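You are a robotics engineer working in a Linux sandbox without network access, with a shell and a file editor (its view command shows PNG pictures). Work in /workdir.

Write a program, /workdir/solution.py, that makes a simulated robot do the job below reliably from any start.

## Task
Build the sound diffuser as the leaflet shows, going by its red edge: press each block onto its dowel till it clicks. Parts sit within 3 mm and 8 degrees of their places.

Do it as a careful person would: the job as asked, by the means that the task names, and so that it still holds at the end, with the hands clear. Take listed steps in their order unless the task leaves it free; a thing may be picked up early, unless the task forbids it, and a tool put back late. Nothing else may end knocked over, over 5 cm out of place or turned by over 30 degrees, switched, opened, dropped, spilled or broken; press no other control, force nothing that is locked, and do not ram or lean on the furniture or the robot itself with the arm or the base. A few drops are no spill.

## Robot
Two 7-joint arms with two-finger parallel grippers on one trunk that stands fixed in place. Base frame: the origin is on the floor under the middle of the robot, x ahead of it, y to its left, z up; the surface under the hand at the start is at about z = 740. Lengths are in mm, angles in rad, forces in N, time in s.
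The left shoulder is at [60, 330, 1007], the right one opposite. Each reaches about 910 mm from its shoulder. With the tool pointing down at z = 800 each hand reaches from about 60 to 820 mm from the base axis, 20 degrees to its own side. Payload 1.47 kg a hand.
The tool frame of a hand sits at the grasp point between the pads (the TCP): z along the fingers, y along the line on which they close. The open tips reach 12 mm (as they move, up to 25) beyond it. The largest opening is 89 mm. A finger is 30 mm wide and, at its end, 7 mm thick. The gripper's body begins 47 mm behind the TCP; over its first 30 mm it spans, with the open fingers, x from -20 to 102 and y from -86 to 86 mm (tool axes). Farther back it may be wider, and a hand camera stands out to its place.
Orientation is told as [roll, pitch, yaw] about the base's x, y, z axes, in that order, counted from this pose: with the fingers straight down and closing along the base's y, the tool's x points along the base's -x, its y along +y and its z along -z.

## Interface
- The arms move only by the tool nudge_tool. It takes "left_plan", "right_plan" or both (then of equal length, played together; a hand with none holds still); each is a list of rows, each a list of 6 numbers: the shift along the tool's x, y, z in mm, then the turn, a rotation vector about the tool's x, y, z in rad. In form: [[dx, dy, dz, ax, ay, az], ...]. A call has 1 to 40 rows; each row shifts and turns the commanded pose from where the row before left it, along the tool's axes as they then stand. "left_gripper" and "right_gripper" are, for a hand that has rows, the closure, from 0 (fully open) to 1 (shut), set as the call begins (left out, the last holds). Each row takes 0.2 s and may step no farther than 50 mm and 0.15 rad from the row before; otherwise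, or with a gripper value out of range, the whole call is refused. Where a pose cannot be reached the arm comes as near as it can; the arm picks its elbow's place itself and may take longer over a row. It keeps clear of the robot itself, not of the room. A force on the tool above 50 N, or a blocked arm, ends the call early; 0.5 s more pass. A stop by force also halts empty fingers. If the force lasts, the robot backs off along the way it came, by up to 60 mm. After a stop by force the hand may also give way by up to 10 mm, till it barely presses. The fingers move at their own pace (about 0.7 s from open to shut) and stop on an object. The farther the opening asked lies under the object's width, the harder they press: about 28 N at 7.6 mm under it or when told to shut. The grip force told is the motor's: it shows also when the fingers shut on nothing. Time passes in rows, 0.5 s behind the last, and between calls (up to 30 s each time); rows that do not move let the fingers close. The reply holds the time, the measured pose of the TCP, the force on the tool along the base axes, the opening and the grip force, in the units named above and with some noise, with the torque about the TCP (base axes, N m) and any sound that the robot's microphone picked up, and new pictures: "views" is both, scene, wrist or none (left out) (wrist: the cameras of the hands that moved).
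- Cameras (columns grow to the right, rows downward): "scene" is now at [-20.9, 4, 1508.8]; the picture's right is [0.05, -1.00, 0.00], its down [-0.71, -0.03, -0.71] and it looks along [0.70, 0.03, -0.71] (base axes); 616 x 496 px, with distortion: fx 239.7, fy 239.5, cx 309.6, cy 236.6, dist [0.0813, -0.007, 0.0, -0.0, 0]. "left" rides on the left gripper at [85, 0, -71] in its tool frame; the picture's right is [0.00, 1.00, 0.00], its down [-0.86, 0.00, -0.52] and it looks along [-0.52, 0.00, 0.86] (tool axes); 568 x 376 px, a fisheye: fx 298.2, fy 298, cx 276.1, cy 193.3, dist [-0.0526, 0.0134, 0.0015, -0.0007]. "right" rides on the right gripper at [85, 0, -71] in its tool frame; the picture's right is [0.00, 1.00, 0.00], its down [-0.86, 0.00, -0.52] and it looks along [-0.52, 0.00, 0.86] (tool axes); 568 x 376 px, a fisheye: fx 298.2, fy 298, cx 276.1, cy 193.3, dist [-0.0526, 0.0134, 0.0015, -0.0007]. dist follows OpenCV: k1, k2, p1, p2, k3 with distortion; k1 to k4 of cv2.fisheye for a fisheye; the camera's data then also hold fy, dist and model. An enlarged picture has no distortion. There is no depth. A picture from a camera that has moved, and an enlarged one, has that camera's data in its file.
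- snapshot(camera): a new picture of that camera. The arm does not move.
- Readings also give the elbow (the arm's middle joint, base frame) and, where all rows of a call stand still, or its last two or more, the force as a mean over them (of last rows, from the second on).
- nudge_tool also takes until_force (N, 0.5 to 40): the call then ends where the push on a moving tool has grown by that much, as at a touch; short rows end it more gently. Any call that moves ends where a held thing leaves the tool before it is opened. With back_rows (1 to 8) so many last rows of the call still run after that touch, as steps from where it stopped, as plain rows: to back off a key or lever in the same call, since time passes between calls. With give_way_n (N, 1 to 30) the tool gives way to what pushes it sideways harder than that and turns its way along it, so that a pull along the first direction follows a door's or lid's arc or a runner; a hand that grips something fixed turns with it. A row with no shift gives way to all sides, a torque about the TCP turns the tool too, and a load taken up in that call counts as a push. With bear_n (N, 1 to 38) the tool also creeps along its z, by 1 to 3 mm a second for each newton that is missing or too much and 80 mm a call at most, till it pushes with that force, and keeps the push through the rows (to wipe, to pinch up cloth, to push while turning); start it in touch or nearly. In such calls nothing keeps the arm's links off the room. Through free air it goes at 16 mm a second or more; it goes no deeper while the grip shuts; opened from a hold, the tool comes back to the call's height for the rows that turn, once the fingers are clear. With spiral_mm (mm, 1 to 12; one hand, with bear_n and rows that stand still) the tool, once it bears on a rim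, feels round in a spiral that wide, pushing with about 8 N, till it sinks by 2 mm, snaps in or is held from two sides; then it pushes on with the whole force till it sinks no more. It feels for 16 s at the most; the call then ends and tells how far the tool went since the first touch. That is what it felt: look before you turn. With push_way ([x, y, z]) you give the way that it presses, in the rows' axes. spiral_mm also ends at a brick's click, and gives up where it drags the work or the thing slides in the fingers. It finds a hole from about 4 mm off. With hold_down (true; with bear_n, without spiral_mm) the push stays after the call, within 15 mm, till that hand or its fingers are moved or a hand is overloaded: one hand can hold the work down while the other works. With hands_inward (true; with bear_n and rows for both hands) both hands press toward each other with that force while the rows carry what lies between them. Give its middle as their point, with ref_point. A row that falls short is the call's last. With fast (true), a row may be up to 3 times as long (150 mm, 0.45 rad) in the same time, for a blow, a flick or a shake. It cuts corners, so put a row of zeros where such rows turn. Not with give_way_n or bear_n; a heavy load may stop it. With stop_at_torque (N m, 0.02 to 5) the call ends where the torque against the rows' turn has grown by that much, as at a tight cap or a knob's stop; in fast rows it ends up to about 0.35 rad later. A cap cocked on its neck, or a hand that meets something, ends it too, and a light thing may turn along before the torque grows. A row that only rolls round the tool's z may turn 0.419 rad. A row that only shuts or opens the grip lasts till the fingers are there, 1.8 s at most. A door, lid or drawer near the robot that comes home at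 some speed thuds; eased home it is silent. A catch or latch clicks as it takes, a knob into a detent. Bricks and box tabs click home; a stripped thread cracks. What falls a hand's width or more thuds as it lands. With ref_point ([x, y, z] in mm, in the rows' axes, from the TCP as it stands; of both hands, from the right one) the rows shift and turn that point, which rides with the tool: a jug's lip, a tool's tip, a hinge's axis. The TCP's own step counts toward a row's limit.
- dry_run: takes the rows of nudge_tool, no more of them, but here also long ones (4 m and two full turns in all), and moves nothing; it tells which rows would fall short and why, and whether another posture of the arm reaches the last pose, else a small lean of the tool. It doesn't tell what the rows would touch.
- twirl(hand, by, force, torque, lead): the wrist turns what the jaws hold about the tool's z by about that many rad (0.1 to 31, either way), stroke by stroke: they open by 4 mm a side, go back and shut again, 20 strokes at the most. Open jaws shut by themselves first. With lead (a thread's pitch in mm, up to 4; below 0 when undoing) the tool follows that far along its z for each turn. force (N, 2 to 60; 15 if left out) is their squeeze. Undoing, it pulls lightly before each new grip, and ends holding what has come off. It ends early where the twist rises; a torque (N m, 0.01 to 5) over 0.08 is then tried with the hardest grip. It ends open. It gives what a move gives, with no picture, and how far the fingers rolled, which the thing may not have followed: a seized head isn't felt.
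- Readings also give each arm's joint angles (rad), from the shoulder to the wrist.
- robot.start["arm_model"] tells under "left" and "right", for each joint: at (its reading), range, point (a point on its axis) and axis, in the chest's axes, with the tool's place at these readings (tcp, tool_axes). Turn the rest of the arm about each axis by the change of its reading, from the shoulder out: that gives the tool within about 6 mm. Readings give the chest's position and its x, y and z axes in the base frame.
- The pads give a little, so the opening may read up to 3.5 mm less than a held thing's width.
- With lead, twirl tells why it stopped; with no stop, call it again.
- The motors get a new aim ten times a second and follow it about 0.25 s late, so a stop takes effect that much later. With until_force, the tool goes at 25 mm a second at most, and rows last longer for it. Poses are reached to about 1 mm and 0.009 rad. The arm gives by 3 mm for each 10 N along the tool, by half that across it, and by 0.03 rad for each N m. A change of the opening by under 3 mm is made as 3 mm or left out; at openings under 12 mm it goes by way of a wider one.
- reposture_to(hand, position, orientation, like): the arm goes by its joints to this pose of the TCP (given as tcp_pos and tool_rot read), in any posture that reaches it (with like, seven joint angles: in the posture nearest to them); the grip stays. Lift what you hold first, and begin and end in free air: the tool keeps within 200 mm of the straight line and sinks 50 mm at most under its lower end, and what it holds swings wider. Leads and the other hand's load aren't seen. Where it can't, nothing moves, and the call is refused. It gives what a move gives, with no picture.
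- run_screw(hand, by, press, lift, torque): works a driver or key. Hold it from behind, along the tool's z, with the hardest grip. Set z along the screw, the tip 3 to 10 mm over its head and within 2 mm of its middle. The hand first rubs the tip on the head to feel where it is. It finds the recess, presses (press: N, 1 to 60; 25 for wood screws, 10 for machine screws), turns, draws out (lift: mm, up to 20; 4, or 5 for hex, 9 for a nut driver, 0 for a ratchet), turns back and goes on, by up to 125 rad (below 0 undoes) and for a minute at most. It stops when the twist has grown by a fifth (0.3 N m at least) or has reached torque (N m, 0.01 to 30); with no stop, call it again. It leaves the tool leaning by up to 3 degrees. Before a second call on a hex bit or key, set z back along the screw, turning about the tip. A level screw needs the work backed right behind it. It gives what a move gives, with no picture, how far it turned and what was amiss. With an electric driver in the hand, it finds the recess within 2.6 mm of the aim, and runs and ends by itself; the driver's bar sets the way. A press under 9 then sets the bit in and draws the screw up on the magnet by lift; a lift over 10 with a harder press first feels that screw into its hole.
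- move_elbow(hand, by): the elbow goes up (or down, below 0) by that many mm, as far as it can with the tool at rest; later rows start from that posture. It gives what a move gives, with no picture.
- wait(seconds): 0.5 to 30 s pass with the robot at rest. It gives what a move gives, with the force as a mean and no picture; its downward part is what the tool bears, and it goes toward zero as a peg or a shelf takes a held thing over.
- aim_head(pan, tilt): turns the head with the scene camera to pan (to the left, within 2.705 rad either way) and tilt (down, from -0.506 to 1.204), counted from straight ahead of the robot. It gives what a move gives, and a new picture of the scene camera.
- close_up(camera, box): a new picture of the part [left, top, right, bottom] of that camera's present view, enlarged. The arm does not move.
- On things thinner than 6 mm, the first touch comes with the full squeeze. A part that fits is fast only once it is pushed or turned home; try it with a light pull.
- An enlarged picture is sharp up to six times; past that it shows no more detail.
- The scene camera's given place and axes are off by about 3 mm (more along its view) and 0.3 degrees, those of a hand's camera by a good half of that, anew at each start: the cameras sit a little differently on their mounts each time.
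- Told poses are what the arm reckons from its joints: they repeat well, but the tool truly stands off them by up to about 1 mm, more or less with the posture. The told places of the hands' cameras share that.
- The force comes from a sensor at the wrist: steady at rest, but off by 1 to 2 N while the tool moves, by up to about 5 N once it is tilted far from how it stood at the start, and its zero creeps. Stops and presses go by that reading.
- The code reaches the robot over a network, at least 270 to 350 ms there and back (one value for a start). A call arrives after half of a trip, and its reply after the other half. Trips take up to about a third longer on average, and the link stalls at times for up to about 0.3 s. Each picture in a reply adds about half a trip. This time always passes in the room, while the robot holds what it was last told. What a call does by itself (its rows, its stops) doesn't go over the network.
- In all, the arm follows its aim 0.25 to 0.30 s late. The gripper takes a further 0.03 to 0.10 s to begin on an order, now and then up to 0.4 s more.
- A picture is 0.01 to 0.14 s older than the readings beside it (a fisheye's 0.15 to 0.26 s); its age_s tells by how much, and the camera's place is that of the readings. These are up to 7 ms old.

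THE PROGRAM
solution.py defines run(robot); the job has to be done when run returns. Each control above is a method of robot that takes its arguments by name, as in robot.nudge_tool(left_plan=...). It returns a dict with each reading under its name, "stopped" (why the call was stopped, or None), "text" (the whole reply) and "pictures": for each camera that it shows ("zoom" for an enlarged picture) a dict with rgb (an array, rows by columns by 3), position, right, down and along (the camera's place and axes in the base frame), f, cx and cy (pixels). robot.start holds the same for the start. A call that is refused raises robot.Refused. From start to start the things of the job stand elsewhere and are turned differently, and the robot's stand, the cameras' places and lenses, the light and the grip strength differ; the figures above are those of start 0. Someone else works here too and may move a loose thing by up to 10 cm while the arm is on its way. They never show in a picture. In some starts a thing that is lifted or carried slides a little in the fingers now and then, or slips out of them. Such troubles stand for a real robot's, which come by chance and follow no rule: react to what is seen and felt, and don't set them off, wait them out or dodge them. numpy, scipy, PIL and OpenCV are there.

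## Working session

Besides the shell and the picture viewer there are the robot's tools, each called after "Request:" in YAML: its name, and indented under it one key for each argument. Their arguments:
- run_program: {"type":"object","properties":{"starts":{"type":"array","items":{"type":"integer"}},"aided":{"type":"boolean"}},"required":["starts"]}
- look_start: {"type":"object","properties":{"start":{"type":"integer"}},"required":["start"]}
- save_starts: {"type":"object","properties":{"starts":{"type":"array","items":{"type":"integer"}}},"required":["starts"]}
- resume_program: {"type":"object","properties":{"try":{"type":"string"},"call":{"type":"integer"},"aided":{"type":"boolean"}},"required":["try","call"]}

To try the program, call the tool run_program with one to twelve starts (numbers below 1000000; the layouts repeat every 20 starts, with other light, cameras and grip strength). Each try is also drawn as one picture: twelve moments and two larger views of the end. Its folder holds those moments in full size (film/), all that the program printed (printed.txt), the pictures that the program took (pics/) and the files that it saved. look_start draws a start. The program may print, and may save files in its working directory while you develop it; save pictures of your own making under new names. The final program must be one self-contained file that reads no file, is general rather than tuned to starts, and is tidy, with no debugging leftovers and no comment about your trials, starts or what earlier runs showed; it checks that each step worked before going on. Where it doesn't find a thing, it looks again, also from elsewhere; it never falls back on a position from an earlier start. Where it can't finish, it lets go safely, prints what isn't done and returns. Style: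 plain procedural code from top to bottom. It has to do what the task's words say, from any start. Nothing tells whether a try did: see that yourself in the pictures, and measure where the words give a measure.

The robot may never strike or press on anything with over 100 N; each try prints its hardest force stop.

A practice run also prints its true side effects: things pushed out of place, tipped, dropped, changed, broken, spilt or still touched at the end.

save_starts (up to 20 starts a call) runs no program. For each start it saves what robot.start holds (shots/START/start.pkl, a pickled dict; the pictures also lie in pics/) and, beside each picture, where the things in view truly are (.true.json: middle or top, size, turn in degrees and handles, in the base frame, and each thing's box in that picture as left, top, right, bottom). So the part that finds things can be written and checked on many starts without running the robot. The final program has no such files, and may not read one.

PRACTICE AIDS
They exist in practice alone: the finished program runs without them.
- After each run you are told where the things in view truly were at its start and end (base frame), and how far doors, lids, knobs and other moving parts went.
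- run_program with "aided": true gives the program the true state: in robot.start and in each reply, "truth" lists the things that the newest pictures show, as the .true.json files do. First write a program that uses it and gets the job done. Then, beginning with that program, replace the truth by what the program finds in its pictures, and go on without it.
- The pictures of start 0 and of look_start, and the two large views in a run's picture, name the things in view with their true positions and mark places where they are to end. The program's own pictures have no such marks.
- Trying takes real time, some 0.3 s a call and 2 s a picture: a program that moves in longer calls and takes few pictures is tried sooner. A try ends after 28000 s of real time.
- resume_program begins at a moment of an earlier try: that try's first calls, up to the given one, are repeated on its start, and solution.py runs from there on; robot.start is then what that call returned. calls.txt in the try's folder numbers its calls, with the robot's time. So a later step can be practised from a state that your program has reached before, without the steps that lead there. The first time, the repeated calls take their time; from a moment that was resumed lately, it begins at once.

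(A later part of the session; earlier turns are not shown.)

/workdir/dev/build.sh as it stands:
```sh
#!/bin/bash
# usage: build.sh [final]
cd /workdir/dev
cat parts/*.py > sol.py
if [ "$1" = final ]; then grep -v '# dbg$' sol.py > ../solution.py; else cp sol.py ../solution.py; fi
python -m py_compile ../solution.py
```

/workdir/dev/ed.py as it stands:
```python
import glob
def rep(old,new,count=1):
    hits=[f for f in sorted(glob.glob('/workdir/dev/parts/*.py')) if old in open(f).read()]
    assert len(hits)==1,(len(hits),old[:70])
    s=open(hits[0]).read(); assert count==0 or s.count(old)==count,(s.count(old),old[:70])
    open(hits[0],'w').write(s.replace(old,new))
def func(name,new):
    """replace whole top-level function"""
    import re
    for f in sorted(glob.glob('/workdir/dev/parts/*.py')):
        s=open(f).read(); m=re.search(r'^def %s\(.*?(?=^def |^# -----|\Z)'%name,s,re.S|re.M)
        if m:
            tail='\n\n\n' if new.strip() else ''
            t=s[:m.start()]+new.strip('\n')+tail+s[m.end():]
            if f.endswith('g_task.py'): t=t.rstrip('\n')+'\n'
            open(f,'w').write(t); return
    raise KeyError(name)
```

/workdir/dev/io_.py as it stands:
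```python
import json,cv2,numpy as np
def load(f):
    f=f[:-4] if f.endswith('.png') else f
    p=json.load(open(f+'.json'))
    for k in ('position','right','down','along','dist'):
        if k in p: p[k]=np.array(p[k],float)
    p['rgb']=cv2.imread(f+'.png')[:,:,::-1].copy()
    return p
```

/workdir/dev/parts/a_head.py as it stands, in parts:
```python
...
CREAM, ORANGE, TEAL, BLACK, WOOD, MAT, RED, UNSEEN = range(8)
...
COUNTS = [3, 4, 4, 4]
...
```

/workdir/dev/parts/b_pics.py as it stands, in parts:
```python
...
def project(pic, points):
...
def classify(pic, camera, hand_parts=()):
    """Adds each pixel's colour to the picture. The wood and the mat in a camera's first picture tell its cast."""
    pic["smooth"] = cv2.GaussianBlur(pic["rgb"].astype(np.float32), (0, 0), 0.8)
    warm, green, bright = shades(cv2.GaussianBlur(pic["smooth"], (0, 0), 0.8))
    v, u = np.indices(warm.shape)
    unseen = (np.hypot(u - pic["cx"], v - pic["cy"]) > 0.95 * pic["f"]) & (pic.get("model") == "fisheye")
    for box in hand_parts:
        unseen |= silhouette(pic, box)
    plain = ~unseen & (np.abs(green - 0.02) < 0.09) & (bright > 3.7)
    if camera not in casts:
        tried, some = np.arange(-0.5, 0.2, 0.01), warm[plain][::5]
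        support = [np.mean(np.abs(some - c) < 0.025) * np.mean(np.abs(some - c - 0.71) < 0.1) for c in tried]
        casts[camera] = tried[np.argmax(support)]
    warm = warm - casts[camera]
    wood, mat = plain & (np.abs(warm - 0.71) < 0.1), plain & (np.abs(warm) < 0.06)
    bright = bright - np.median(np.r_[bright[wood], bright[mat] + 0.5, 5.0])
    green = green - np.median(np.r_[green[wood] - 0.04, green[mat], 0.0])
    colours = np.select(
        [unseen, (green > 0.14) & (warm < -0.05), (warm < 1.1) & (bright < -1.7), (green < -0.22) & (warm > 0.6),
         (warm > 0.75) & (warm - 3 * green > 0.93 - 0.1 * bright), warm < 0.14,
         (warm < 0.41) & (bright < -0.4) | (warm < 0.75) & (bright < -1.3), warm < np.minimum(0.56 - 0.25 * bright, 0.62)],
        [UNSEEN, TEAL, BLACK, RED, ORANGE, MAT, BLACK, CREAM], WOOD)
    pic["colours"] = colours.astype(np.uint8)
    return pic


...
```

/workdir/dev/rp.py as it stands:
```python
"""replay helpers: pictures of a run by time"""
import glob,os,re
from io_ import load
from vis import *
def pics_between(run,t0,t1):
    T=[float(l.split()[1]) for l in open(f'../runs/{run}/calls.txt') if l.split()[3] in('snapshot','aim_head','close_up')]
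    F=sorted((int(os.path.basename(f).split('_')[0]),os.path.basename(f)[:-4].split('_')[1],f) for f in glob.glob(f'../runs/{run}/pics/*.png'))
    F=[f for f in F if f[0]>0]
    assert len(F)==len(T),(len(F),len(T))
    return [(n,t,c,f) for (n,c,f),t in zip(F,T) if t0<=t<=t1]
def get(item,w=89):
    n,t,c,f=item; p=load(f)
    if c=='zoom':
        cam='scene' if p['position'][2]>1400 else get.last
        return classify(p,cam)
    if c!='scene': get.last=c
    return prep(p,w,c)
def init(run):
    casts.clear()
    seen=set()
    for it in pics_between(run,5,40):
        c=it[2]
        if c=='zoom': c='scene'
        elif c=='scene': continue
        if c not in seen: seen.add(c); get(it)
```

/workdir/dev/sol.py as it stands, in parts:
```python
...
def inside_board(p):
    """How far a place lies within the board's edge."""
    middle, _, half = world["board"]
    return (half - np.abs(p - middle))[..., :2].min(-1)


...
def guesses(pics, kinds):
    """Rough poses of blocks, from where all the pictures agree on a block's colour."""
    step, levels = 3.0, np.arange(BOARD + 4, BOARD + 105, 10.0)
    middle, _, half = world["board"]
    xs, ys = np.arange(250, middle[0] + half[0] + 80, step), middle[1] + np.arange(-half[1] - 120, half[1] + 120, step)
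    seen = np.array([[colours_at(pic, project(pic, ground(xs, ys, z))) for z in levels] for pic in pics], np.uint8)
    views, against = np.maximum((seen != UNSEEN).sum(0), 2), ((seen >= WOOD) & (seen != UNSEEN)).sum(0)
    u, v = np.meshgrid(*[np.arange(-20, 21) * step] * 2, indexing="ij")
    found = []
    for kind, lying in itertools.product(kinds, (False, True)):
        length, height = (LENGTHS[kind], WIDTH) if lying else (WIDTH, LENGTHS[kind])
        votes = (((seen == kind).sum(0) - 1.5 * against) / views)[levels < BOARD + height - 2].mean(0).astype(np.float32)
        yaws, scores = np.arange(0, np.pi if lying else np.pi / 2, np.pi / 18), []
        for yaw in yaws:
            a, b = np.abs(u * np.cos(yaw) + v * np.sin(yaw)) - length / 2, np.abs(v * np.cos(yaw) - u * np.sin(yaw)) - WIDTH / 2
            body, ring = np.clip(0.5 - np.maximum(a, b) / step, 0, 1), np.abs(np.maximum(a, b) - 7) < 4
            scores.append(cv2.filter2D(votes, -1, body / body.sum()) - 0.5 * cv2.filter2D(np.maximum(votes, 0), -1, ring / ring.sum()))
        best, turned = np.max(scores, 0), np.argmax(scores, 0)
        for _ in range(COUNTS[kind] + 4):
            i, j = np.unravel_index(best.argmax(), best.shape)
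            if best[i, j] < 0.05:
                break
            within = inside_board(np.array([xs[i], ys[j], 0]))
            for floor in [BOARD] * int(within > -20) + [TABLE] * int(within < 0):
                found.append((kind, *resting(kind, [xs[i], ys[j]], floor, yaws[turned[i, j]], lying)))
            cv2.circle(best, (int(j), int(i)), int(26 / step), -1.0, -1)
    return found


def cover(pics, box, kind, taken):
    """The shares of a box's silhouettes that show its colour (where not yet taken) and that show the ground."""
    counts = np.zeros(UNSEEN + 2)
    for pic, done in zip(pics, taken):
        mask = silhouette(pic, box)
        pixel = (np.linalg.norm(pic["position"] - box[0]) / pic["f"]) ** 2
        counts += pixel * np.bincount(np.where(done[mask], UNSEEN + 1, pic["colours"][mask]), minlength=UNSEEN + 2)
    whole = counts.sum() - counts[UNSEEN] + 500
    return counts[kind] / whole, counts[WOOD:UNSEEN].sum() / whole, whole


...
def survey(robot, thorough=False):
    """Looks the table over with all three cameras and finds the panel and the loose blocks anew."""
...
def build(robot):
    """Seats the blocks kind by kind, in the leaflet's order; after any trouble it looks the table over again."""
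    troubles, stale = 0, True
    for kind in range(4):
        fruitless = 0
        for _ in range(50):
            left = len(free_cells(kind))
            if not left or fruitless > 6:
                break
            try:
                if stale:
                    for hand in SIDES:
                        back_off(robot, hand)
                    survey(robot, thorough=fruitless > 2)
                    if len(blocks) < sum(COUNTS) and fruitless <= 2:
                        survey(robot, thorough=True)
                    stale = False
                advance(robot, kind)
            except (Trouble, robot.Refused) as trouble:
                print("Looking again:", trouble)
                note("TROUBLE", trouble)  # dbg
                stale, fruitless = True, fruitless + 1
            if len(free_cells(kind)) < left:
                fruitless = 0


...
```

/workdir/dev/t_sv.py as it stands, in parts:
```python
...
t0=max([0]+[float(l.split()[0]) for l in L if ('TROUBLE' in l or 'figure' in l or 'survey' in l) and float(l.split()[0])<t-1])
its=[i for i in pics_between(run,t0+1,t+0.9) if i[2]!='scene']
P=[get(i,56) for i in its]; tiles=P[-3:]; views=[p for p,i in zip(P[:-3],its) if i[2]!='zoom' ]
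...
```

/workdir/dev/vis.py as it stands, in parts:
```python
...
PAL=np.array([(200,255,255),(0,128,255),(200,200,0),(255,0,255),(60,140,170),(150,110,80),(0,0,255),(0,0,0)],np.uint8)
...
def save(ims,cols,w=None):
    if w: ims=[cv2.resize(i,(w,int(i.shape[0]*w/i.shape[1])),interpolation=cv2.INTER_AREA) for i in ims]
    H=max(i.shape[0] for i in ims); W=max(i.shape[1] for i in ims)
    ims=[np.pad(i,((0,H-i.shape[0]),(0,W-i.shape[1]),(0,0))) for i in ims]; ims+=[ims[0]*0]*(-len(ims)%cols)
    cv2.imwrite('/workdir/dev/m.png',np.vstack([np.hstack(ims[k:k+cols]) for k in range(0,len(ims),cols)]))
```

View /workdir/dev/m.png

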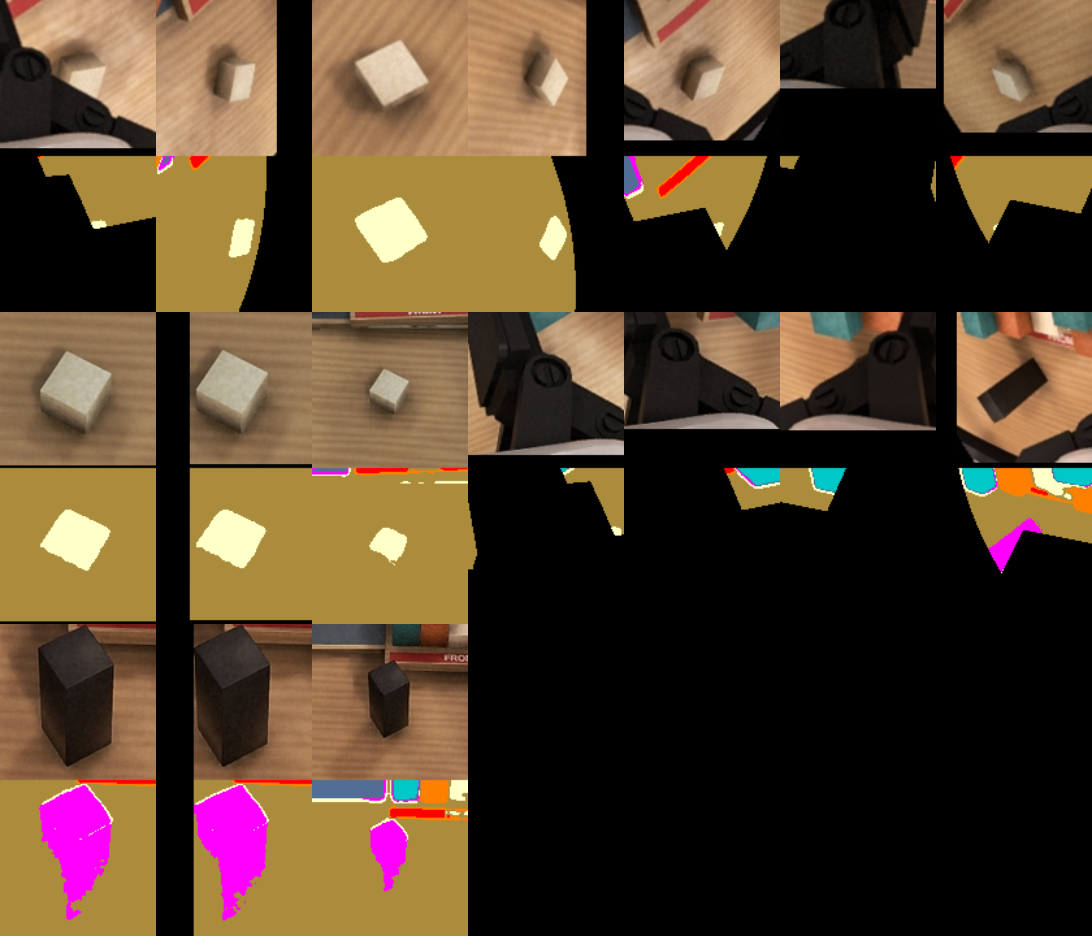

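```bash
cd /workdir/dev; cat > e1.py <<'EOF'
from ed import *
rep("(warm < 1.1) & (bright < -1.7), (green","(warm > 0.14) & (warm < 1.05) & (bright < -1.2) | (warm < 1.1) & (bright < -1.7),\n         (green")
rep("(warm < 0.41) & (bright < -0.4) | (warm < 0.75) & (bright < -1.3), warm","(warm < 0.41) & (bright < -0.4), warm")
rep("- 0.5 * cv2.filter2D(np.maximum","- 0.3 * cv2.filter2D(np.maximum")
rep('''    return counts[kind] / whole, counts[WOOD:UNSEEN].sum() / whole, whole''','''    bare = counts[WOOD:UNSEEN].sum() - 0.7 * counts[WOOD] * (kind == CREAM)  # shaded cream looks like wood
    return counts[kind] / whole, bare / whole, whole''')
EOF
python e1.py; ./build.sh; python t_census.py 2>&1 | grep -E "BAD|Error|Trace" | cut -c1-100;  python t_sv.py 008_start0 205 13; python t_sv.py 008_start0 256 13; python t_sv.py 008_start0 995 13;  python t_sv.py 008_start21 2322 00 01 02 04 10 11 13 14 20 22 23
```

```text
   BAD 0 [592. 224. 767.] False 0 [592. 226. 767.] False 6 0.41
   BAD 0 [587. 255. 767.] False 0 [587. 256. 767.] False 3 0.48
   BAD 3 [758. 148. 771.] True 3 [757. 147. 771.] True 1 0.46
   BAD 1 [728. 290. 771.] True 1 [726. 292. 771.] True 7 0.46
   BAD 0 [557. 309. 767.] False 0 [555. 307. 767.] False 0 0.49
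3 views 14 3.0s 2:706,109,770(0.9) 3:816,155,770(1.0) 1:575,115,771(0.9) 2:732,239,771(0.8) 2:729,-214,770(0.7) 3:796,-228,770(0.9) 1:611,-223,771(0.9) 1:741,318,770(0.9) 2:675,-308,771(0.7) 3:791,-300,770(0.6) 0:593,223,767(0.6) 3:761,181,804(0.8) 1:652,-380,770(0.8)
8 views 15 4.5s 2:705,110,771(0.8) 3:815,155,770(0.8) 2:732,240,770(0.9) 1:576,116,770(0.8) 2:729,-212,771(0.7) 3:790,-299,771(0.9) 3:797,-226,771(0.8) 2:674,-307,771(0.8) 1:740,318,770(0.9) 1:610,-222,771(0.7) 3:760,181,804(0.9) 1:651,-378,771(0.8) 0:593,224,766(0.7) 0:414,0,754(0.6)
3 views 14 3.0s 2:706,110,770(0.9) 3:816,155,770(1.0) 2:730,-213,771(0.7) 2:732,240,771(0.8) 1:611,-223,771(0.8) 3:796,-227,771(0.8) 1:741,318,770(0.9) 3:790,-300,770(0.8) 0:593,224,767(0.7) 1:652,-380,771(0.7) 3:760,181,804(0.9) 1:331,-40,759(0.8) 2:485,-434,780(0.6)
4 views 15 1.3s 3:740,-178,770(0.7) 3:817,76,770(0.8) 3:814,163,770(0.8) 3:408,-3,792(0.4)
```

```bash
cd /workdir/dev; cat > crop.py <<'EOF'
"""crop.py run t0 t1 x y z : crops of all pictures round a point"""
from rp import *
import sys
run,t0,t1=sys.argv[1],float(sys.argv[2]),float(sys.argv[3]); c=np.array(sys.argv[4:7],float); ims=[]; init(run)
for i in pics_between(run,t0,t1):
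    if i[2]=='scene': continue
    p=get(i,56); u,v=np.rint(project(p,c)).astype(int); h,w=p['colours'].shape
    if 0<=u<w and 0<=v<h:
        im=np.pad(np.stack([p['rgb'][:,:,::-1],PAL[p['colours']]]),((0,0),(70,70),(70,70),(0,0)))[:,v:v+140,u:u+140]
        ims.append(np.vstack(im))
save(ims,8)
EOF
rm -f m.png; python crop.py 008_start0 972 996 485 -434 780
```

```text
(no output)
```

View /workdir/dev/m.png

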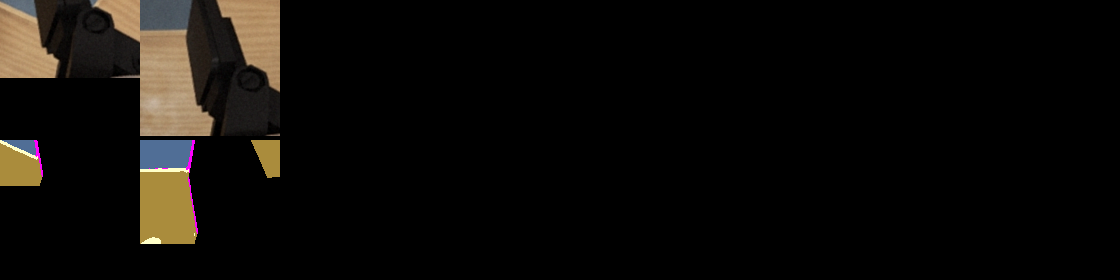

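```bash
cd /workdir/dev; python - <<'EOF'
s=open('t_sv.py').read()
s=s.replace("its=[i for i in pics_between(run,t0+1,t+0.9) if i[2]!='scene']","its=pics_between(run,t0+1,t+5); k=max(j for j,i in enumerate(its) if i[2]=='scene'); its=its[:k]+its[k+1:k+4]")
open('t_sv.py','w').write(s)
EOF
python t_sv.py 008_start0 205 13 | cut -c1-12,240-; python t_sv.py 008_start0 995 13;  python t_sv.py 008_start21 2322 00 01 02 04 10 11 13 14 20 22 23
cat > e1.py <<'EOF'
from ed import *
rep('''                    survey(robot, thorough=fruitless > 2)
                    if len(blocks) < sum(COUNTS) and fruitless <= 2:
                        survey(robot, thorough=True)
''','''                    survey(robot, thorough=fruitless > 2)
                    if fruitless <= 2 and (len(blocks) < sum(COUNTS) or min(inside_board(b["p"]) for b in blocks) < -40):
                        survey(robot, thorough=True)
''')
rep("fruitless > 6:","fruitless > 4:")
EOF
python e1.py; ./build.sh
cat > lg.sh <<'EOF'
#!/bin/bash
# summary of a run: lg.sh 012
for d in /workdir/runs/$1_start*; do echo "== $(basename $d) end $(tail -1 $d/log.txt | cut -d' ' -f1) moves $(grep -c MOVE $d/log.txt) | $(tail -1 $d/printed.txt | cut -c1-80)"; grep -E "TROUBLE|FELT|TOP PR|reply:|refused" $d/log.txt | cut -c1-${W:-130} | head -${N:-8}; done
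EOF
chmod +x lg.sh
```

```text
5 views 15 35,767(0.6) 3:760,182,804(0.8) 0:249,438,755(0.4)
5 views 14 3.6s 2:727,-212,771(0.7) 2:704,111,771(0.8) 3:815,156,770(1.0) 3:794,-226,771(0.8) 2:731,242,770(0.8) 1:608,-222,771(0.7) 1:739,320,770(0.9) 3:788,-299,771(0.9) 1:649,-378,770(0.8) 1:332,-39,759(0.7) 0:591,225,767(0.7) 3:760,182,804(0.9) 0:250,440,759(0.5)
5 views 15 1.4s 3:740,-178,771(0.8) 3:817,76,770(0.8) 3:814,163,770(0.8) 3:417,0,792(0.8)
```

Request:
run_program:
  starts: [0,21,22,24,26,29]

```text
start 0: the program ran to its end; ended at 2070 s after 851 calls; force stops 0; side effects: none; picture: runs/012_start0/film.png
truly, at the start (base frame, mm): diffuser backing panel middle [616.0, -50.0, 765.0], turned -90.0 degrees; tall diffuser block middle [815.0, 156.0, 771.0], turned -71.0 degrees; tall diffuser block middle [796.0, -227.0, 771.0], turned 73.0 degrees; tall diffuser block middle [759.0, 182.0, 804.0], turned -90.0 degrees; tall diffuser block middle [790.0, -301.0, 771.0], turned -81.0 degrees; high diffuser block middle [705.0, 111.0, 771.0], turned 31.0 degrees; high diffuser block middle [729.0, -214.0, 771.0], turned -94.0 degrees; high diffuser block middle [731.0, 241.0, 771.0], turned -70.0 degrees; high diffuser block middle [674.0, -308.0, 771.0], turned 109.0 degrees; low diffuser block middle [651.0, -379.0, 771.0], turned 176.0 degrees; low diffuser block middle [739.0, 319.0, 771.0], turned 70.0 degrees; low diffuser block middle [575.0, 117.0, 771.0], turned 36.0 degrees; low diffuser block middle [610.0, -224.0, 771.0], turned -148.0 degrees; short diffuser block middle [592.0, 224.0, 767.0], turned 80.0 degrees; short diffuser block middle [575.0, -285.0, 767.0], turned 170.0 degrees; short diffuser block middle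 [626.0, 286.0, 767.0], turned -178.0 degrees
truly, at the end (base frame, mm): diffuser backing panel middle [397.0, 90.0, 753.0], turned -59.0 degrees; tall diffuser block middle [815.0, 156.0, 771.0], turned -68.0 degrees; tall diffuser block middle [796.0, -227.0, 771.0], turned 66.0 degrees; tall diffuser block middle [390.0, 41.0, 811.0], turned -150.0 degrees; tall diffuser block middle [790.0, -301.0, 771.0], turned -76.0 degrees; high diffuser block middle [705.0, 111.0, 771.0], turned 28.0 degrees; high diffuser block middle [729.0, -214.0, 771.0], turned -89.0 degrees; high diffuser block middle [731.0, 241.0, 771.0], turned -65.0 degrees; high diffuser block middle [674.0, -308.0, 771.0], turned 104.0 degrees; low diffuser block middle [410.0, 7.0, 786.0], turned 30.0 degrees; low diffuser block middle [739.0, 319.0, 771.0], turned 69.0 degrees; low diffuser block middle [365.0, 161.0, 786.0], turned -59.0 degrees; low diffuser block middle [419.0, -221.0, 767.0], turned 30.0 degrees; short diffuser block middle [371.0, 74.0, 773.0], turned 120.0 degrees; short diffuser block middle [424.0, 60.0, 773.0], turned 121.0 degrees; short diffuser block middle [384.0, 128.0, 773.0], turned -59.0 degrees
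Looking again: the right hand was stopped: None
Looking again: the panel is not where it was
Looking again: a low block did not go onto its dowel
Looking again: a low block did not go onto its dowel
Looking again: a low block did not go onto its dowel
Looking again: no hand gets at a high block
Looking again: no hand gets at a high block
Looking again: no hand gets at a high block
Looking again: no hand gets at a high block
Looking again: no hand gets at a high block
Looking again: the left hand was stopped: None
Looking again: no hand gets at a tall block
Looking again: no hand gets at a tall block
Looking again: a tall block is not where it was
Looking again: a tall block is not where it was
Not done: blocks still off their dowels: 3 low, 4 high, 4 tall

start 21: the program ran to its end; ended at 828 s after 447 calls; force stops 0; side effects: none; picture: runs/012_start21/film.png
truly, at the start (base frame, mm): diffuser backing panel middle [617.0, -94.0, 765.0], turned -91.0 degrees; tall diffuser block middle [816.0, 76.0, 771.0], turned -1.0 degrees; tall diffuser block middle [738.0, -178.0, 771.0], turned -94.0 degrees; tall diffuser block middle [813.0, 162.0, 771.0], turned -6.0 degrees; tall diffuser block middle [756.0, -328.0, 804.0], turned -91.0 degrees; high diffuser block middle [686.0, 65.0, 792.0], turned -91.0 degrees; high diffuser block middle [687.0, -239.0, 771.0], turned 155.0 degrees; high diffuser block middle [687.0, 137.0, 792.0], turned -91.0 degrees; high diffuser block middle [693.0, -329.0, 771.0], turned -15.0 degrees; low diffuser block middle [636.0, -398.0, 771.0], turned -1.0 degrees; low diffuser block middle [673.0, 241.0, 771.0], turned 26.0 degrees; low diffuser block middle [611.0, 66.0, 779.0], turned -91.0 degrees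; low diffuser block middle [607.0, -254.0, 779.0], turned -91.0 degrees; short diffuser block middle [573.0, 159.0, 767.0], turned 127.0 degrees; short diffuser block middle [600.0, -339.0, 767.0], turned -124.0 degrees; short diffuser block middle [570.0, 252.0, 767.0], turned 43.0 degrees
truly, at the end (base frame, mm): diffuser backing panel middle [618.0, -94.0, 765.0], turned -91.0 degrees; tall diffuser block middle [626.0, -94.0, 823.0], turned 89.0 degrees; tall diffuser block middle [664.0, -172.0, 823.0], turned 89.0 degrees; tall diffuser block middle [666.0, -55.0, 823.0], turned -1.0 degrees; tall diffuser block middle [586.0, -132.0, 823.0], turned -91.0 degrees; high diffuser block middle [588.0, -15.0, 810.0], turned -91.0 degrees; high diffuser block middle [664.0, -133.0, 810.0], turned 89.0 degrees; high diffuser block middle [666.0, -16.0, 810.0], turned -91.0 degrees; high diffuser block middle [625.0, -172.0, 810.0], turned 89.0 degrees; low diffuser block middle [627.0, -16.0, 798.0], turned -91.0 degrees; low diffuser block middle [588.0, -54.0, 798.0], turned -91.0 degrees; low diffuser block middle [586.0, -171.0, 798.0], turned -91.0 degrees; short diffuser block middle [627.0, -55.0, 785.0], turned 179.0 degrees; short diffuser block middle [587.0, -93.0, 785.0], turned 89.0 degrees
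All 15 blocks have clicked onto their dowels.

start 22: the program ran to its end; ended at 1047 s after 602 calls; force stops 0; side effects: none; picture: runs/012_start22/film.png
truly, at the start (base frame, mm): diffuser backing panel middle [616.0, -100.0, 765.0], turned -90.0 degrees; tall diffuser block middle [820.0, 18.0, 771.0], turned 11.0 degrees; tall diffuser block middle [790.0, -265.0, 771.0], turned 81.0 degrees; tall diffuser block middle [782.0, 112.0, 771.0], turned -92.0 degrees; tall diffuser block middle [779.0, -351.0, 771.0], turned -73.0 degrees; high diffuser block middle [703.0, 68.0, 771.0], turned -69.0 degrees; high diffuser block middle [703.0, -271.0, 771.0], turned -90.0 degrees; high diffuser block middle [684.0, 132.0, 792.0], turned -90.0 degrees; high diffuser block middle [684.0, -332.0, 792.0], turned -90.0 degrees; low diffuser block middle [678.0, -449.0, 771.0], turned 156.0 degrees; low diffuser block middle [684.0, 204.0, 779.0], turned -90.0 degrees; low diffuser block middle [609.0, 60.0, 779.0], turned -90.0 degrees; low diffuser block middle [609.0, -260.0, 779.0], turned -90.0 degrees; short diffuser block middle [589.0, 123.0, 767.0], turned 81.0 degrees; short diffuser block middle [597.0, -384.0, 767.0], turned -99.0 degrees; short diffuser block middle [631.0, 264.0, 767.0], turned -131.0 degrees
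truly, at the end (base frame, mm): diffuser backing panel middle [406.0, 86.0, 760.0], turned -60.0 degrees; tall diffuser block middle [820.0, 18.0, 771.0], turned 11.0 degrees; tall diffuser block middle [790.0, -266.0, 771.0], turned 83.0 degrees; tall diffuser block middle [782.0, 112.0, 771.0], turned -95.0 degrees; tall diffuser block middle [779.0, -351.0, 771.0], turned -75.0 degrees; high diffuser block middle [703.0, 68.0, 771.0], turned -71.0 degrees; high diffuser block middle [703.0, -271.0, 771.0], turned -92.0 degrees; high diffuser block middle [684.0, 132.0, 792.0], turned -90.0 degrees; high diffuser block middle [684.0, -332.0, 792.0], turned -90.0 degrees; low diffuser block middle [678.0, -449.0, 771.0], turned 156.0 degrees; low diffuser block middle [358.0, 103.0, 789.0], turned 29.0 degrees; low diffuser block middle [373.0, 156.0, 792.0], turned -60.0 degrees; low diffuser block middle [416.0, 1.0, 789.0], turned -60.0 degrees; short diffuser block middle [379.0, 70.0, 777.0], turned 119.0 degrees; short diffuser block middle [432.0, 55.0, 780.0], turned -60.0 degrees; short diffuser block middle [393.0, 123.0, 780.0], turned -61.0 degrees
Looking again: the right hand was stopped: None
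Looking again: the panel is not to be seen
Looking again: the panel is not to be seen
Looking again: the panel is not to be seen
Looking again: the panel is not to be seen
Looking again: the panel is not to be seen
Looking again: the panel is not to be seen
Looking again: the panel is not to be seen
Looking again: the panel is not to be seen
Looking again: the panel is not to be seen
Looking again: the panel is not to be seen
Looking again: the panel is not to be seen
Looking again: the panel is not to be seen
Looking again: the panel is not to be seen
Looking again: the panel is not to be seen
Not done: blocks still off their dowels: 2 low, 4 high, 4 tall

start 24: the program ran to its end; ended at 1740 s after 759 calls; force stops 0; side effects: none; picture: runs/012_start24/film.png
truly, at the start (base frame, mm): diffuser backing panel middle [616.0, -50.0, 765.0], turned -90.0 degrees; tall diffuser block middle [759.0, 110.0, 804.0], turned -90.0 degrees; tall diffuser block middle [759.0, -210.0, 804.0], turned -90.0 degrees; tall diffuser block middle [772.0, 197.0, 771.0], turned -72.0 degrees; tall diffuser block middle [791.0, -275.0, 771.0], turned -98.0 degrees; high diffuser block middle [682.0, 127.0, 771.0], turned -171.0 degrees; high diffuser block middle [734.0, -132.0, 771.0], turned -91.0 degrees; high diffuser block middle [684.0, 182.0, 792.0], turned -90.0 degrees; high diffuser block middle [684.0, -227.0, 771.0], turned -159.0 degrees; low diffuser block middle [742.0, -379.0, 771.0], turned 160.0 degrees; low diffuser block middle [677.0, 304.0, 771.0], turned 160.0 degrees; low diffuser block middle [572.0, 120.0, 771.0], turned 88.0 degrees; low diffuser block middle [609.0, -210.0, 779.0], turned -90.0 degrees; short diffuser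 block middle [563.0, 185.0, 767.0], turned 162.0 degrees; short diffuser block middle [603.0, -268.0, 767.0], turned 112.0 degrees; short diffuser block middle [533.0, 283.0, 767.0], turned -154.0 degrees
truly, at the end (base frame, mm): diffuser backing panel middle [393.0, 102.0, 753.0], turned -59.0 degrees; tall diffuser block middle [760.0, 110.0, 804.0], turned -90.0 degrees; tall diffuser block middle [417.0, -110.0, 792.0], turned -60.0 degrees; tall diffuser block middle [773.0, 198.0, 771.0], turned -68.0 degrees; tall diffuser block middle [792.0, -275.0, 771.0], turned -118.0 degrees; high diffuser block middle [683.0, 128.0, 771.0], turned -170.0 degrees; high diffuser block middle [734.0, -131.0, 771.0], turned -86.0 degrees; high diffuser block middle [327.0, 153.0, 798.0], turned -147.0 degrees; high diffuser block middle [685.0, -226.0, 771.0], turned -157.0 degrees; low diffuser block middle [742.0, -379.0, 771.0], turned 159.0 degrees; low diffuser block middle [678.0, 305.0, 771.0], turned 159.0 degrees; low diffuser block middle [417.0, -220.0, 767.0], turned -60.0 degrees; low diffuser block middle [408.0, 20.0, 786.0], turned -58.0 degrees; short diffuser block middle [367.0, 87.0, 773.0], turned 121.0 degrees; short diffuser block middle [421.0, 74.0, 773.0], turned -149.0 degrees; short diffuser block middle [380.0, 140.0, 773.0], turned -149.0 degrees
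Looking again: a low block is not where it was
Looking again: the right hand was stopped: None
Looking again: a low block did not go onto its dowel
Looking again: a low block did not go onto its dowel
Looking again: a low block did not go onto its dowel
Looking again: the left hand was stopped: None
Looking again: the panel is not to be seen
Looking again: the panel is not to be seen
Looking again: the panel is not to be seen
Looking again: the panel is not to be seen
Looking again: the panel is not where it was
Looking again: the panel is not to be seen
Looking again: the panel is not to be seen
Looking again: the panel is not to be seen
Looking again: the panel is not where it was
Not done: blocks still off their dowels: 4 low, 4 high, 4 tall

start 26: the program ran to its end; ended at 804 s after 486 calls; force stops 0; side effects: none; picture: runs/012_start26/film.png
truly, at the start (base frame, mm): diffuser backing panel middle [596.0, 2.0, 765.0], turned -25.0 degrees; tall diffuser block middle [762.0, 167.0, 804.0], turned -90.0 degrees; tall diffuser block middle [792.0, -152.0, 771.0], turned -94.0 degrees; tall diffuser block middle [789.0, 275.0, 771.0], turned -92.0 degrees; tall diffuser block middle [759.0, -225.0, 804.0], turned -90.0 degrees; high diffuser block middle [655.0, 173.0, 771.0], turned 178.0 degrees; high diffuser block middle [674.0, -171.0, 771.0], turned -6.0 degrees; high diffuser block middle [688.0, 239.0, 792.0], turned -90.0 degrees; high diffuser block middle [684.0, -225.0, 792.0], turned -90.0 degrees; low diffuser block middle [624.0, -314.0, 771.0], turned 83.0 degrees; low diffuser block middle [718.0, 326.0, 771.0], turned -176.0 degrees; low diffuser block middle [566.0, 175.0, 771.0], turned -158.0 degrees;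 low diffuser block middle [609.0, -152.0, 779.0], turned -90.0 degrees; short diffuser block middle [577.0, 294.0, 767.0], turned 70.0 degrees; short diffuser block middle [581.0, -244.0, 767.0], turned 16.0 degrees; short diffuser block middle [592.0, 368.0, 767.0], turned -78.0 degrees
truly, at the end (base frame, mm): diffuser backing panel middle [332.0, -39.0, 753.0], turned -30.0 degrees; tall diffuser block middle [762.0, 167.0, 804.0], turned -90.0 degrees; tall diffuser block middle [792.0, -152.0, 771.0], turned -83.0 degrees; tall diffuser block middle [789.0, 275.0, 771.0], turned -81.0 degrees; tall diffuser block middle [759.0, -225.0, 804.0], turned -90.0 degrees; high diffuser block middle [655.0, 173.0, 771.0], turned 178.0 degrees; high diffuser block middle [674.0, -171.0, 771.0], turned -5.0 degrees; high diffuser block middle [688.0, 239.0, 792.0], turned -90.0 degrees; high diffuser block middle [684.0, -225.0, 792.0], turned -90.0 degrees; low diffuser block middle [356.0, 2.0, 786.0], turned -30.0 degrees; low diffuser block middle [719.0, 326.0, 771.0], turned -176.0 degrees; low diffuser block middle [283.0, -47.0, 786.0], turned 150.0 degrees; low diffuser block middle [269.0, 7.0, 786.0], turned -30.0 degrees; short diffuser block middle [317.0, -66.0, 773.0], turned 60.0 degrees; short diffuser block middle [370.0, -51.0, 773.0], turned 60.0 degrees; short diffuser block middle [303.0, -13.0, 773.0], turned -120.0 degrees
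Looking again: a block did not come down on the table
Looking again: the right hand was stopped: None
Looking again: the panel is not to be seen
Looking again: the panel is not to be seen
Looking again: the panel is not to be seen
Looking again: the panel is not to be seen
Looking again: the panel is not to be seen
Looking again: the panel is not to be seen
Looking again: the panel is not to be seen
Looking again: the panel is not to be seen
Looking again: the panel is not to be seen
Looking again: the panel is not to be seen
Looking again: the panel is not to be seen
Looking again: the panel is not to be seen
Looking again: the panel is not to be seen
Not done: blocks still off their dowels: 2 low, 4 high, 4 tall

start 29: the program ran to its end; ended at 2225 s after 1287 calls; force stops 0; side effects: none; picture: runs/012_start29/film.png
truly, at the start (base frame, mm): diffuser backing panel middle [647.0, -88.0, 765.0], turned -91.0 degrees; tall diffuser block middle [824.0, 116.0, 771.0], turned -43.0 degrees; tall diffuser block middle [777.0, -223.0, 771.0], turned 55.0 degrees; tall diffuser block middle [823.0, 184.0, 771.0], turned 82.0 degrees; tall diffuser block middle [786.0, -323.0, 804.0], turned -91.0 degrees; high diffuser block middle [724.0, 85.0, 771.0], turned -18.0 degrees; high diffuser block middle [712.0, -249.0, 792.0], turned -91.0 degrees; high diffuser block middle [718.0, 143.0, 792.0], turned -91.0 degrees; high diffuser block middle [711.0, -321.0, 792.0], turned -91.0 degrees; low diffuser block middle [759.0, -388.0, 771.0], turned -125.0 degrees; low diffuser block middle [732.0, 268.0, 771.0], turned 163.0 degrees; low diffuser block middle [626.0, 83.0, 771.0], turned -6.0 degrees; low diffuser block middle [637.0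, -248.0, 779.0], turned -91.0 degrees; short diffuser block middle [650.0, 156.0, 767.0], turned -42.0 degrees; short diffuser block middle [636.0, -320.0, 767.0], turned -91.0 degrees; short diffuser block middle [587.0, 255.0, 767.0], turned -114.0 degrees
truly, at the end (base frame, mm): diffuser backing panel middle [645.0, -87.0, 765.0], turned -92.0 degrees; tall diffuser block middle [445.0, 0.0, 792.0], turned -150.0 degrees; tall diffuser block middle [653.0, -87.0, 823.0], turned 88.0 degrees; tall diffuser block middle [613.0, -125.0, 823.0], turned -2.0 degrees; tall diffuser block middle [690.0, -166.0, 823.0], turned -92.0 degrees; high diffuser block middle [695.0, -10.0, 810.0], turned 87.0 degrees; high diffuser block middle [691.0, -127.0, 810.0], turned -92.0 degrees; high diffuser block middle [617.0, -8.0, 810.0], turned -92.0 degrees; high diffuser block middle [651.0, -165.0, 810.0], turned -92.0 degrees; low diffuser block middle [616.0, -47.0, 798.0], turned -92.0 degrees; low diffuser block middle [656.0, -9.0, 798.0], turned -92.0 degrees; low diffuser block middle [612.0, -164.0, 798.0], turned -92.0 degrees; short diffuser block middle [655.0, -48.0, 785.0], turned -2.0 degrees; short diffuser block middle [615.0, -86.0, 785.0], turned -92.0 degrees
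Looking again: a block did not come down on the table
Looking again: a block did not come down on the table
Looking again: the right hand was stopped: stopped in row 3 (right hand): the held thing left the tool; the commanded pose is now the measured one
Looking again: the left hand was stopped: None
Looking again: the left hand was stopped: stopped in row 3 (left hand): the held thing left the tool; the commanded pose is now the measured one
Looking again: the left hand was stopped: stopped in row 3 (left hand): the held thing left the tool; the commanded pose is now the measured one
Not done: blocks still off their dowels: 1 tall
```

```bash
cd /workdir/runs; for s in 0 22 26; do echo == $s; n=$(grep -n "stopped: None" 012_start$s/log.txt | head -1 | cut -d: -f1); sed -n "$((n-9)),$((n+4))p" 012_start$s/log.txt | cut -c1-150; done
```

```text
== 0
227 MOVE 1 [412   0 768] [0. 0. 1.]  dowel right -0.1 tilt 0 lean 0 end 0 room 9.0 open 56 (0, 4) cpu 1.8
227    travel right [412.4   0.2 859.1] stops 1 room 28.9
232    refresh [-0.07  0.4  -0.  ] 1.0 0.81 0.026
232    hole 1 up 0.012 0.043
240    grip [-0.43 -1.24  0.64] [-0.008] 1.1 38.1 28.0
240    travel right [ 585.3 -129.3  889.7] stops 1 room 19.9
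242    grip [ 0.72 -0.51  0.26] [0.001] 1.1 38.1 27.6
242    panel [0.3 2.6 0.1] [-0.005] 0.82
247    lowered to 5.3 [0, 0, 0, 0] [-0.3 -0.3  5.3] [-0.4  0.  -0.2]
254 TROUBLE the right hand was stopped: None
255    travel right [413.1  -1.8 860. ] stops 1 room 2.5
258    grip [  1.1  -0.6 -14.3] [-0.165] 0.93 38.1 27.4
262    set down [ 0.5  0.2 21. ]
267    travel right [ 330. -600. 1050.] stops 1 room 36.1
== 22
186    travel left [ 330.  600. 1050.] stops 1 room 21.9
189    travel right [ 609.5 -262.7  871.1] stops 1 room 40.0
194    refresh [ 0.2  2.6 -0. ] 1.0 0.73 0.031
194    hole 1 up -0.005 0.008
202    grip [-0.8 -0.2  3.7] [-0.01] 1.1 38.0 27.2
202    travel right [ 585.9 -177.9  892.8] stops 1 room 25.8
204    grip [-0.5   0.3  -0.19] [0.002] 1.1 38.0 27.7
204    panel [-1.1 -0.7 -3.3] [0.004] 0.87
209    lowered to 1.79 [0, 0, 0, 0] [-0.73  0.22  1.79] [ 0.  -0.3 -0.3]
216 TROUBLE the right hand was stopped: None
218    travel right [414.6   0.7 862.6] stops 1 room -3.9
219    grip [  3.1   0.1 -14.6] [-0.35] 0.78 38.0 27.6
224    set down [ 0.  -0.5 21.5]
228    travel right [ 330. -600. 1050.] stops 1 room 40.0
== 26
358    travel right [351.5   0.4 859.1] stops 1 room 40.0
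370    posture differs [ 0.8  0.1  0.   2.3  0.   0.8 -0.2] [ 0.6  0.1  0.3  2.3 -0.   0.8 -0.2]
371    refresh [-0.72 -1.51  0.  ] 1.0 0.81 0.022
371    hole 1 up 0.004 0.029
379    grip [-0.73 -0.18  1.01] [0.005] 1.1 38.0 28.1
379    travel right [616.3  46.4 890.1] stops 2 room 24.1
385    grip [ 0.034 -0.203  0.09 ] [-0.003] 1.1 38.0 28.2
385    panel [-0.81 -1.08 -0.3 ] [-0.002] 0.9
390    lowered to 5.3 [0, 0, 0, 0] [-0.1 -0.6  5.3] [ 0.8 -0.3 -1.1]
397 TROUBLE the right hand was stopped: None
399    travel right [354.5   0.5 860.2] stops 2 room -1.45
404    grip [  0.1   0.1 -13.1] [0.022] 1.0 38.0 28.5
408    set down [ 0.8  0.  17.4]
412    travel right [ 330. -600. 1050.] stops 1 room 37.2
```

```bash
cd /workdir/runs; f() { n=$(grep -n "$2" 012_start$1/log.txt | sed -n ${3:-1}p | cut -d: -f1); sed -n "$((n-${4:-7})),$((n+${5:-1}))p" 012_start$1/log.txt | cut -c1-150; echo --; }; f 26 "did not come"; f 29 "did not come" 1; f 29 "did not come" 2;  f 29 "TROUBLE.*left the tool" 1 6 3; f 29 "stopped: None" 1;  f 29 "TROUBLE.*left the tool" 2 6 3; f 24 "not where" 1 3 0
```

```text
259    travel right [370.3  -0.2 832.2] stops 1 room 24.7
264    refresh [0.32 0.44 0.  ] 1.0 0.82 0.024
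271    grip [ 7.2 -0.  -8.6] [0.133] 0.91 38.0 27.7
271    travel right [357.5  -3.2 837. ] stops 2 room 26.4
273    refused it found no way there; nothing moved
279    grip [0.8  0.06 0.65] [-0.002] 0.93 38.0 27.8
283    set down [ 0.1 -0.5 12.1]
283 TROUBLE a block did not come down on the table
284    travel right [358.3  -3.7 836.6] stops 1 room 25.3
--
181 MOVE 1 [ 760 -387  771] [-0.6 -0.8 -0. ] known stand right 2.3 tilt 20 lean 0 end 70 room 6.8 open 56 None cpu 3.2
181    travel right [ 749.3 -402.1  903.2] stops 1 room 30.8
189    refresh [-0.75 -1.37  0.  ] 1.0 0.8 0.008
199    grip [ 10.6  -0.  -14.1] [0.202] 0.93 38.1 27.0
199    travel right [440.3   2.4 831.7] stops 3 room 38.3
205    grip [-1.3  0.   7.9] [0.203] 0.87 38.1 26.0
209    set down [ 0.   0.2 19.9]
209 TROUBLE a block did not come down on the table
211    travel right [445.1  -5.8 838.5] stops 2 room 27.7
--
439 MOVE 1 [730 267 771] [-0.5 -0.9 -0. ] known lay left 0.52 tilt 0 lean 0 end 0 room 9.0 open 56 None cpu 1.5
439    travel left [730.1 267.1 845.1] stops 2 room 26.1
445    refresh [ 1.69 -0.8  -0.  ] 0.52 0.78 0.035
454    grip [-1.6  0.6  4.1] [-0.01] 1.1 38.1 26.4
454    travel left [440.6  -0.5 837.2] stops 2 room 33.0
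461    grip [-1.7  0.2 -8. ] [0.005] 0.93 38.1 26.6
465    set down [-0.6 -0.3 28.5]
465 TROUBLE a block did not come down on the table
466      reply: stopped in row 2 (left hand): the held thing left the tool; the commanded pose is now the measured one []
--
544    refresh [ 3.2 -3.3  0. ] 1.0 0.82 0.013
544    hole 1 side 1.81 1.3
544 MOVE 1 [445  -2 759] [ 1.  -0.1  0. ] known stand right 3.9 tilt 40 lean 0 end 50 room 3.4 open 56 None cpu 1.3
544    travel right [473.   -5.5 836.7] stops 2 room 20.6
553    refresh [-0.78 -0.17  0.  ] 1.0 0.84 0.002
560      reply: stopped in row 3 (right hand): the held thing left the tool; the commanded pose is now the measured one []
560 TROUBLE the right hand was stopped: stopped in row 3 (right hand): the held thing left the tool; the commanded pose is now the measured one
563    travel right [ 330. -600. 1050.] stops 1 room 40.0
567    travel left [654.8  50.6 993.5] stops 1 room 40.0
570    travel left [647.2 202.6 993.1] stops 1 room 40.0
--
1005    hole 3 up -0.047 -0.006
1013    grip [-2.4  0.3  4.2] [-0.011] 1.1 38.1 26.7
1013    travel left [ 614.2 -125.4  977.5] stops 1 room 13.0
1016    grip [-0.9  -0.38  1.13] [0.005] 1.1 38.1 26.4
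1016    panel [-1.6  0.  -4.7] [0.003] 0.87
1023    lowered to 5.9 [55, 30, 30, 0] [-0.5 -0.   5.9] [-0.1  0.8  2.8]
1030      reply: None ['heard: pop']
1030 TROUBLE the left hand was stopped: None
1032    travel left [441.6   0.1 914.7] stops 2 room -4.6
--
1460    set down [-0.5  0.  -4.8]
1463 MOVE 3 [442   0 792] [0. 0. 1.]  stand left -0.37 tilt 0 lean 0 end 0 room 9.0 open 56 None cpu 1.1
1463    travel left [442.4   0.  909.1] stops 1 room 35.9
1466    refresh [ 0.29 -0.31 -0.  ] 0.88 0.74 0.118
1466    hole 3 up -0.01 -0.014
1474      reply: stopped in row 3 (left hand): the held thing left the tool; the commanded pose is now the measured one []
1474 TROUBLE the left hand was stopped: stopped in row 3 (left hand): the held thing left the tool; the commanded pose is now the measured one
1477    travel left [655.6  50.3 993.5] stops 1 room 40.0
1478    travel left [648.1 202.3 993.1] stops 1 room 40.0
1481    travel left [ 330.  600. 1050.] stops 1 room 40.0
--
117 MOVE 1 [ 609 -210  779] [-0.  0.  1.]  dowel right -0.092 tilt 0 lean 0 end 0 room 9.0 open 56 (0, 4) cpu 0.3
117    travel right [ 608.7 -210.   871.1] stops 1 room 25.7
121    refresh [-6.3  8.   0. ] 0.129 0.293 0.49
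121 TROUBLE a low block is not where it was
--
```

```bash
cd /workdir/dev; cat > t1.py <<'EOF'
from rp import *
ims=[]
for run,ts in (('012_start26',(271,279)),('012_start29',(199,205,454,461))):
    init(run)
    for t in ts:
        i=pics_between(run,t-1,t+1)[-1]; p=get(i,38)
        ims.append(np.hstack([p['rgb'][:,130:440,::-1],PAL[p['colours']][:,130:440]]))
save(ims,2,560)
EOF
rm -f m.png; python t1.py; grep -E "^(25[5-9]|26[0-9]) " ../runs/012_start26/log.txt | cut -c1-150;  awk '$1>=465 && $1<=480' ../runs/012_start29/log.txt | cut -c1-150
```

```text
256    set down [-0.011 -0.185  0.142]
259 MOVE 1 [352   0 759] [1. 0. 0.] known stand right 3.4 tilt 20 lean 0 end 70 room 4.0 open 56 None cpu 1.9
259    travel right [370.3  -0.2 832.2] stops 1 room 24.7
264    refresh [0.32 0.44 0.  ] 1.0 0.82 0.024
465    set down [-0.6 -0.3 28.5]
465 TROUBLE a block did not come down on the table
466      reply: stopped in row 2 (left hand): the held thing left the tool; the commanded pose is now the measured one []
470    travel left [654.8  50.6 993.5] stops 1 room 40.0
473    travel left [647.2 202.6 993.1] stops 1 room 40.0
476    travel left [ 330.  600. 1050.] stops 1 room 40.0
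478    travel right [ 647.2 -197.4  993.1] stops 1 room 40.0
```

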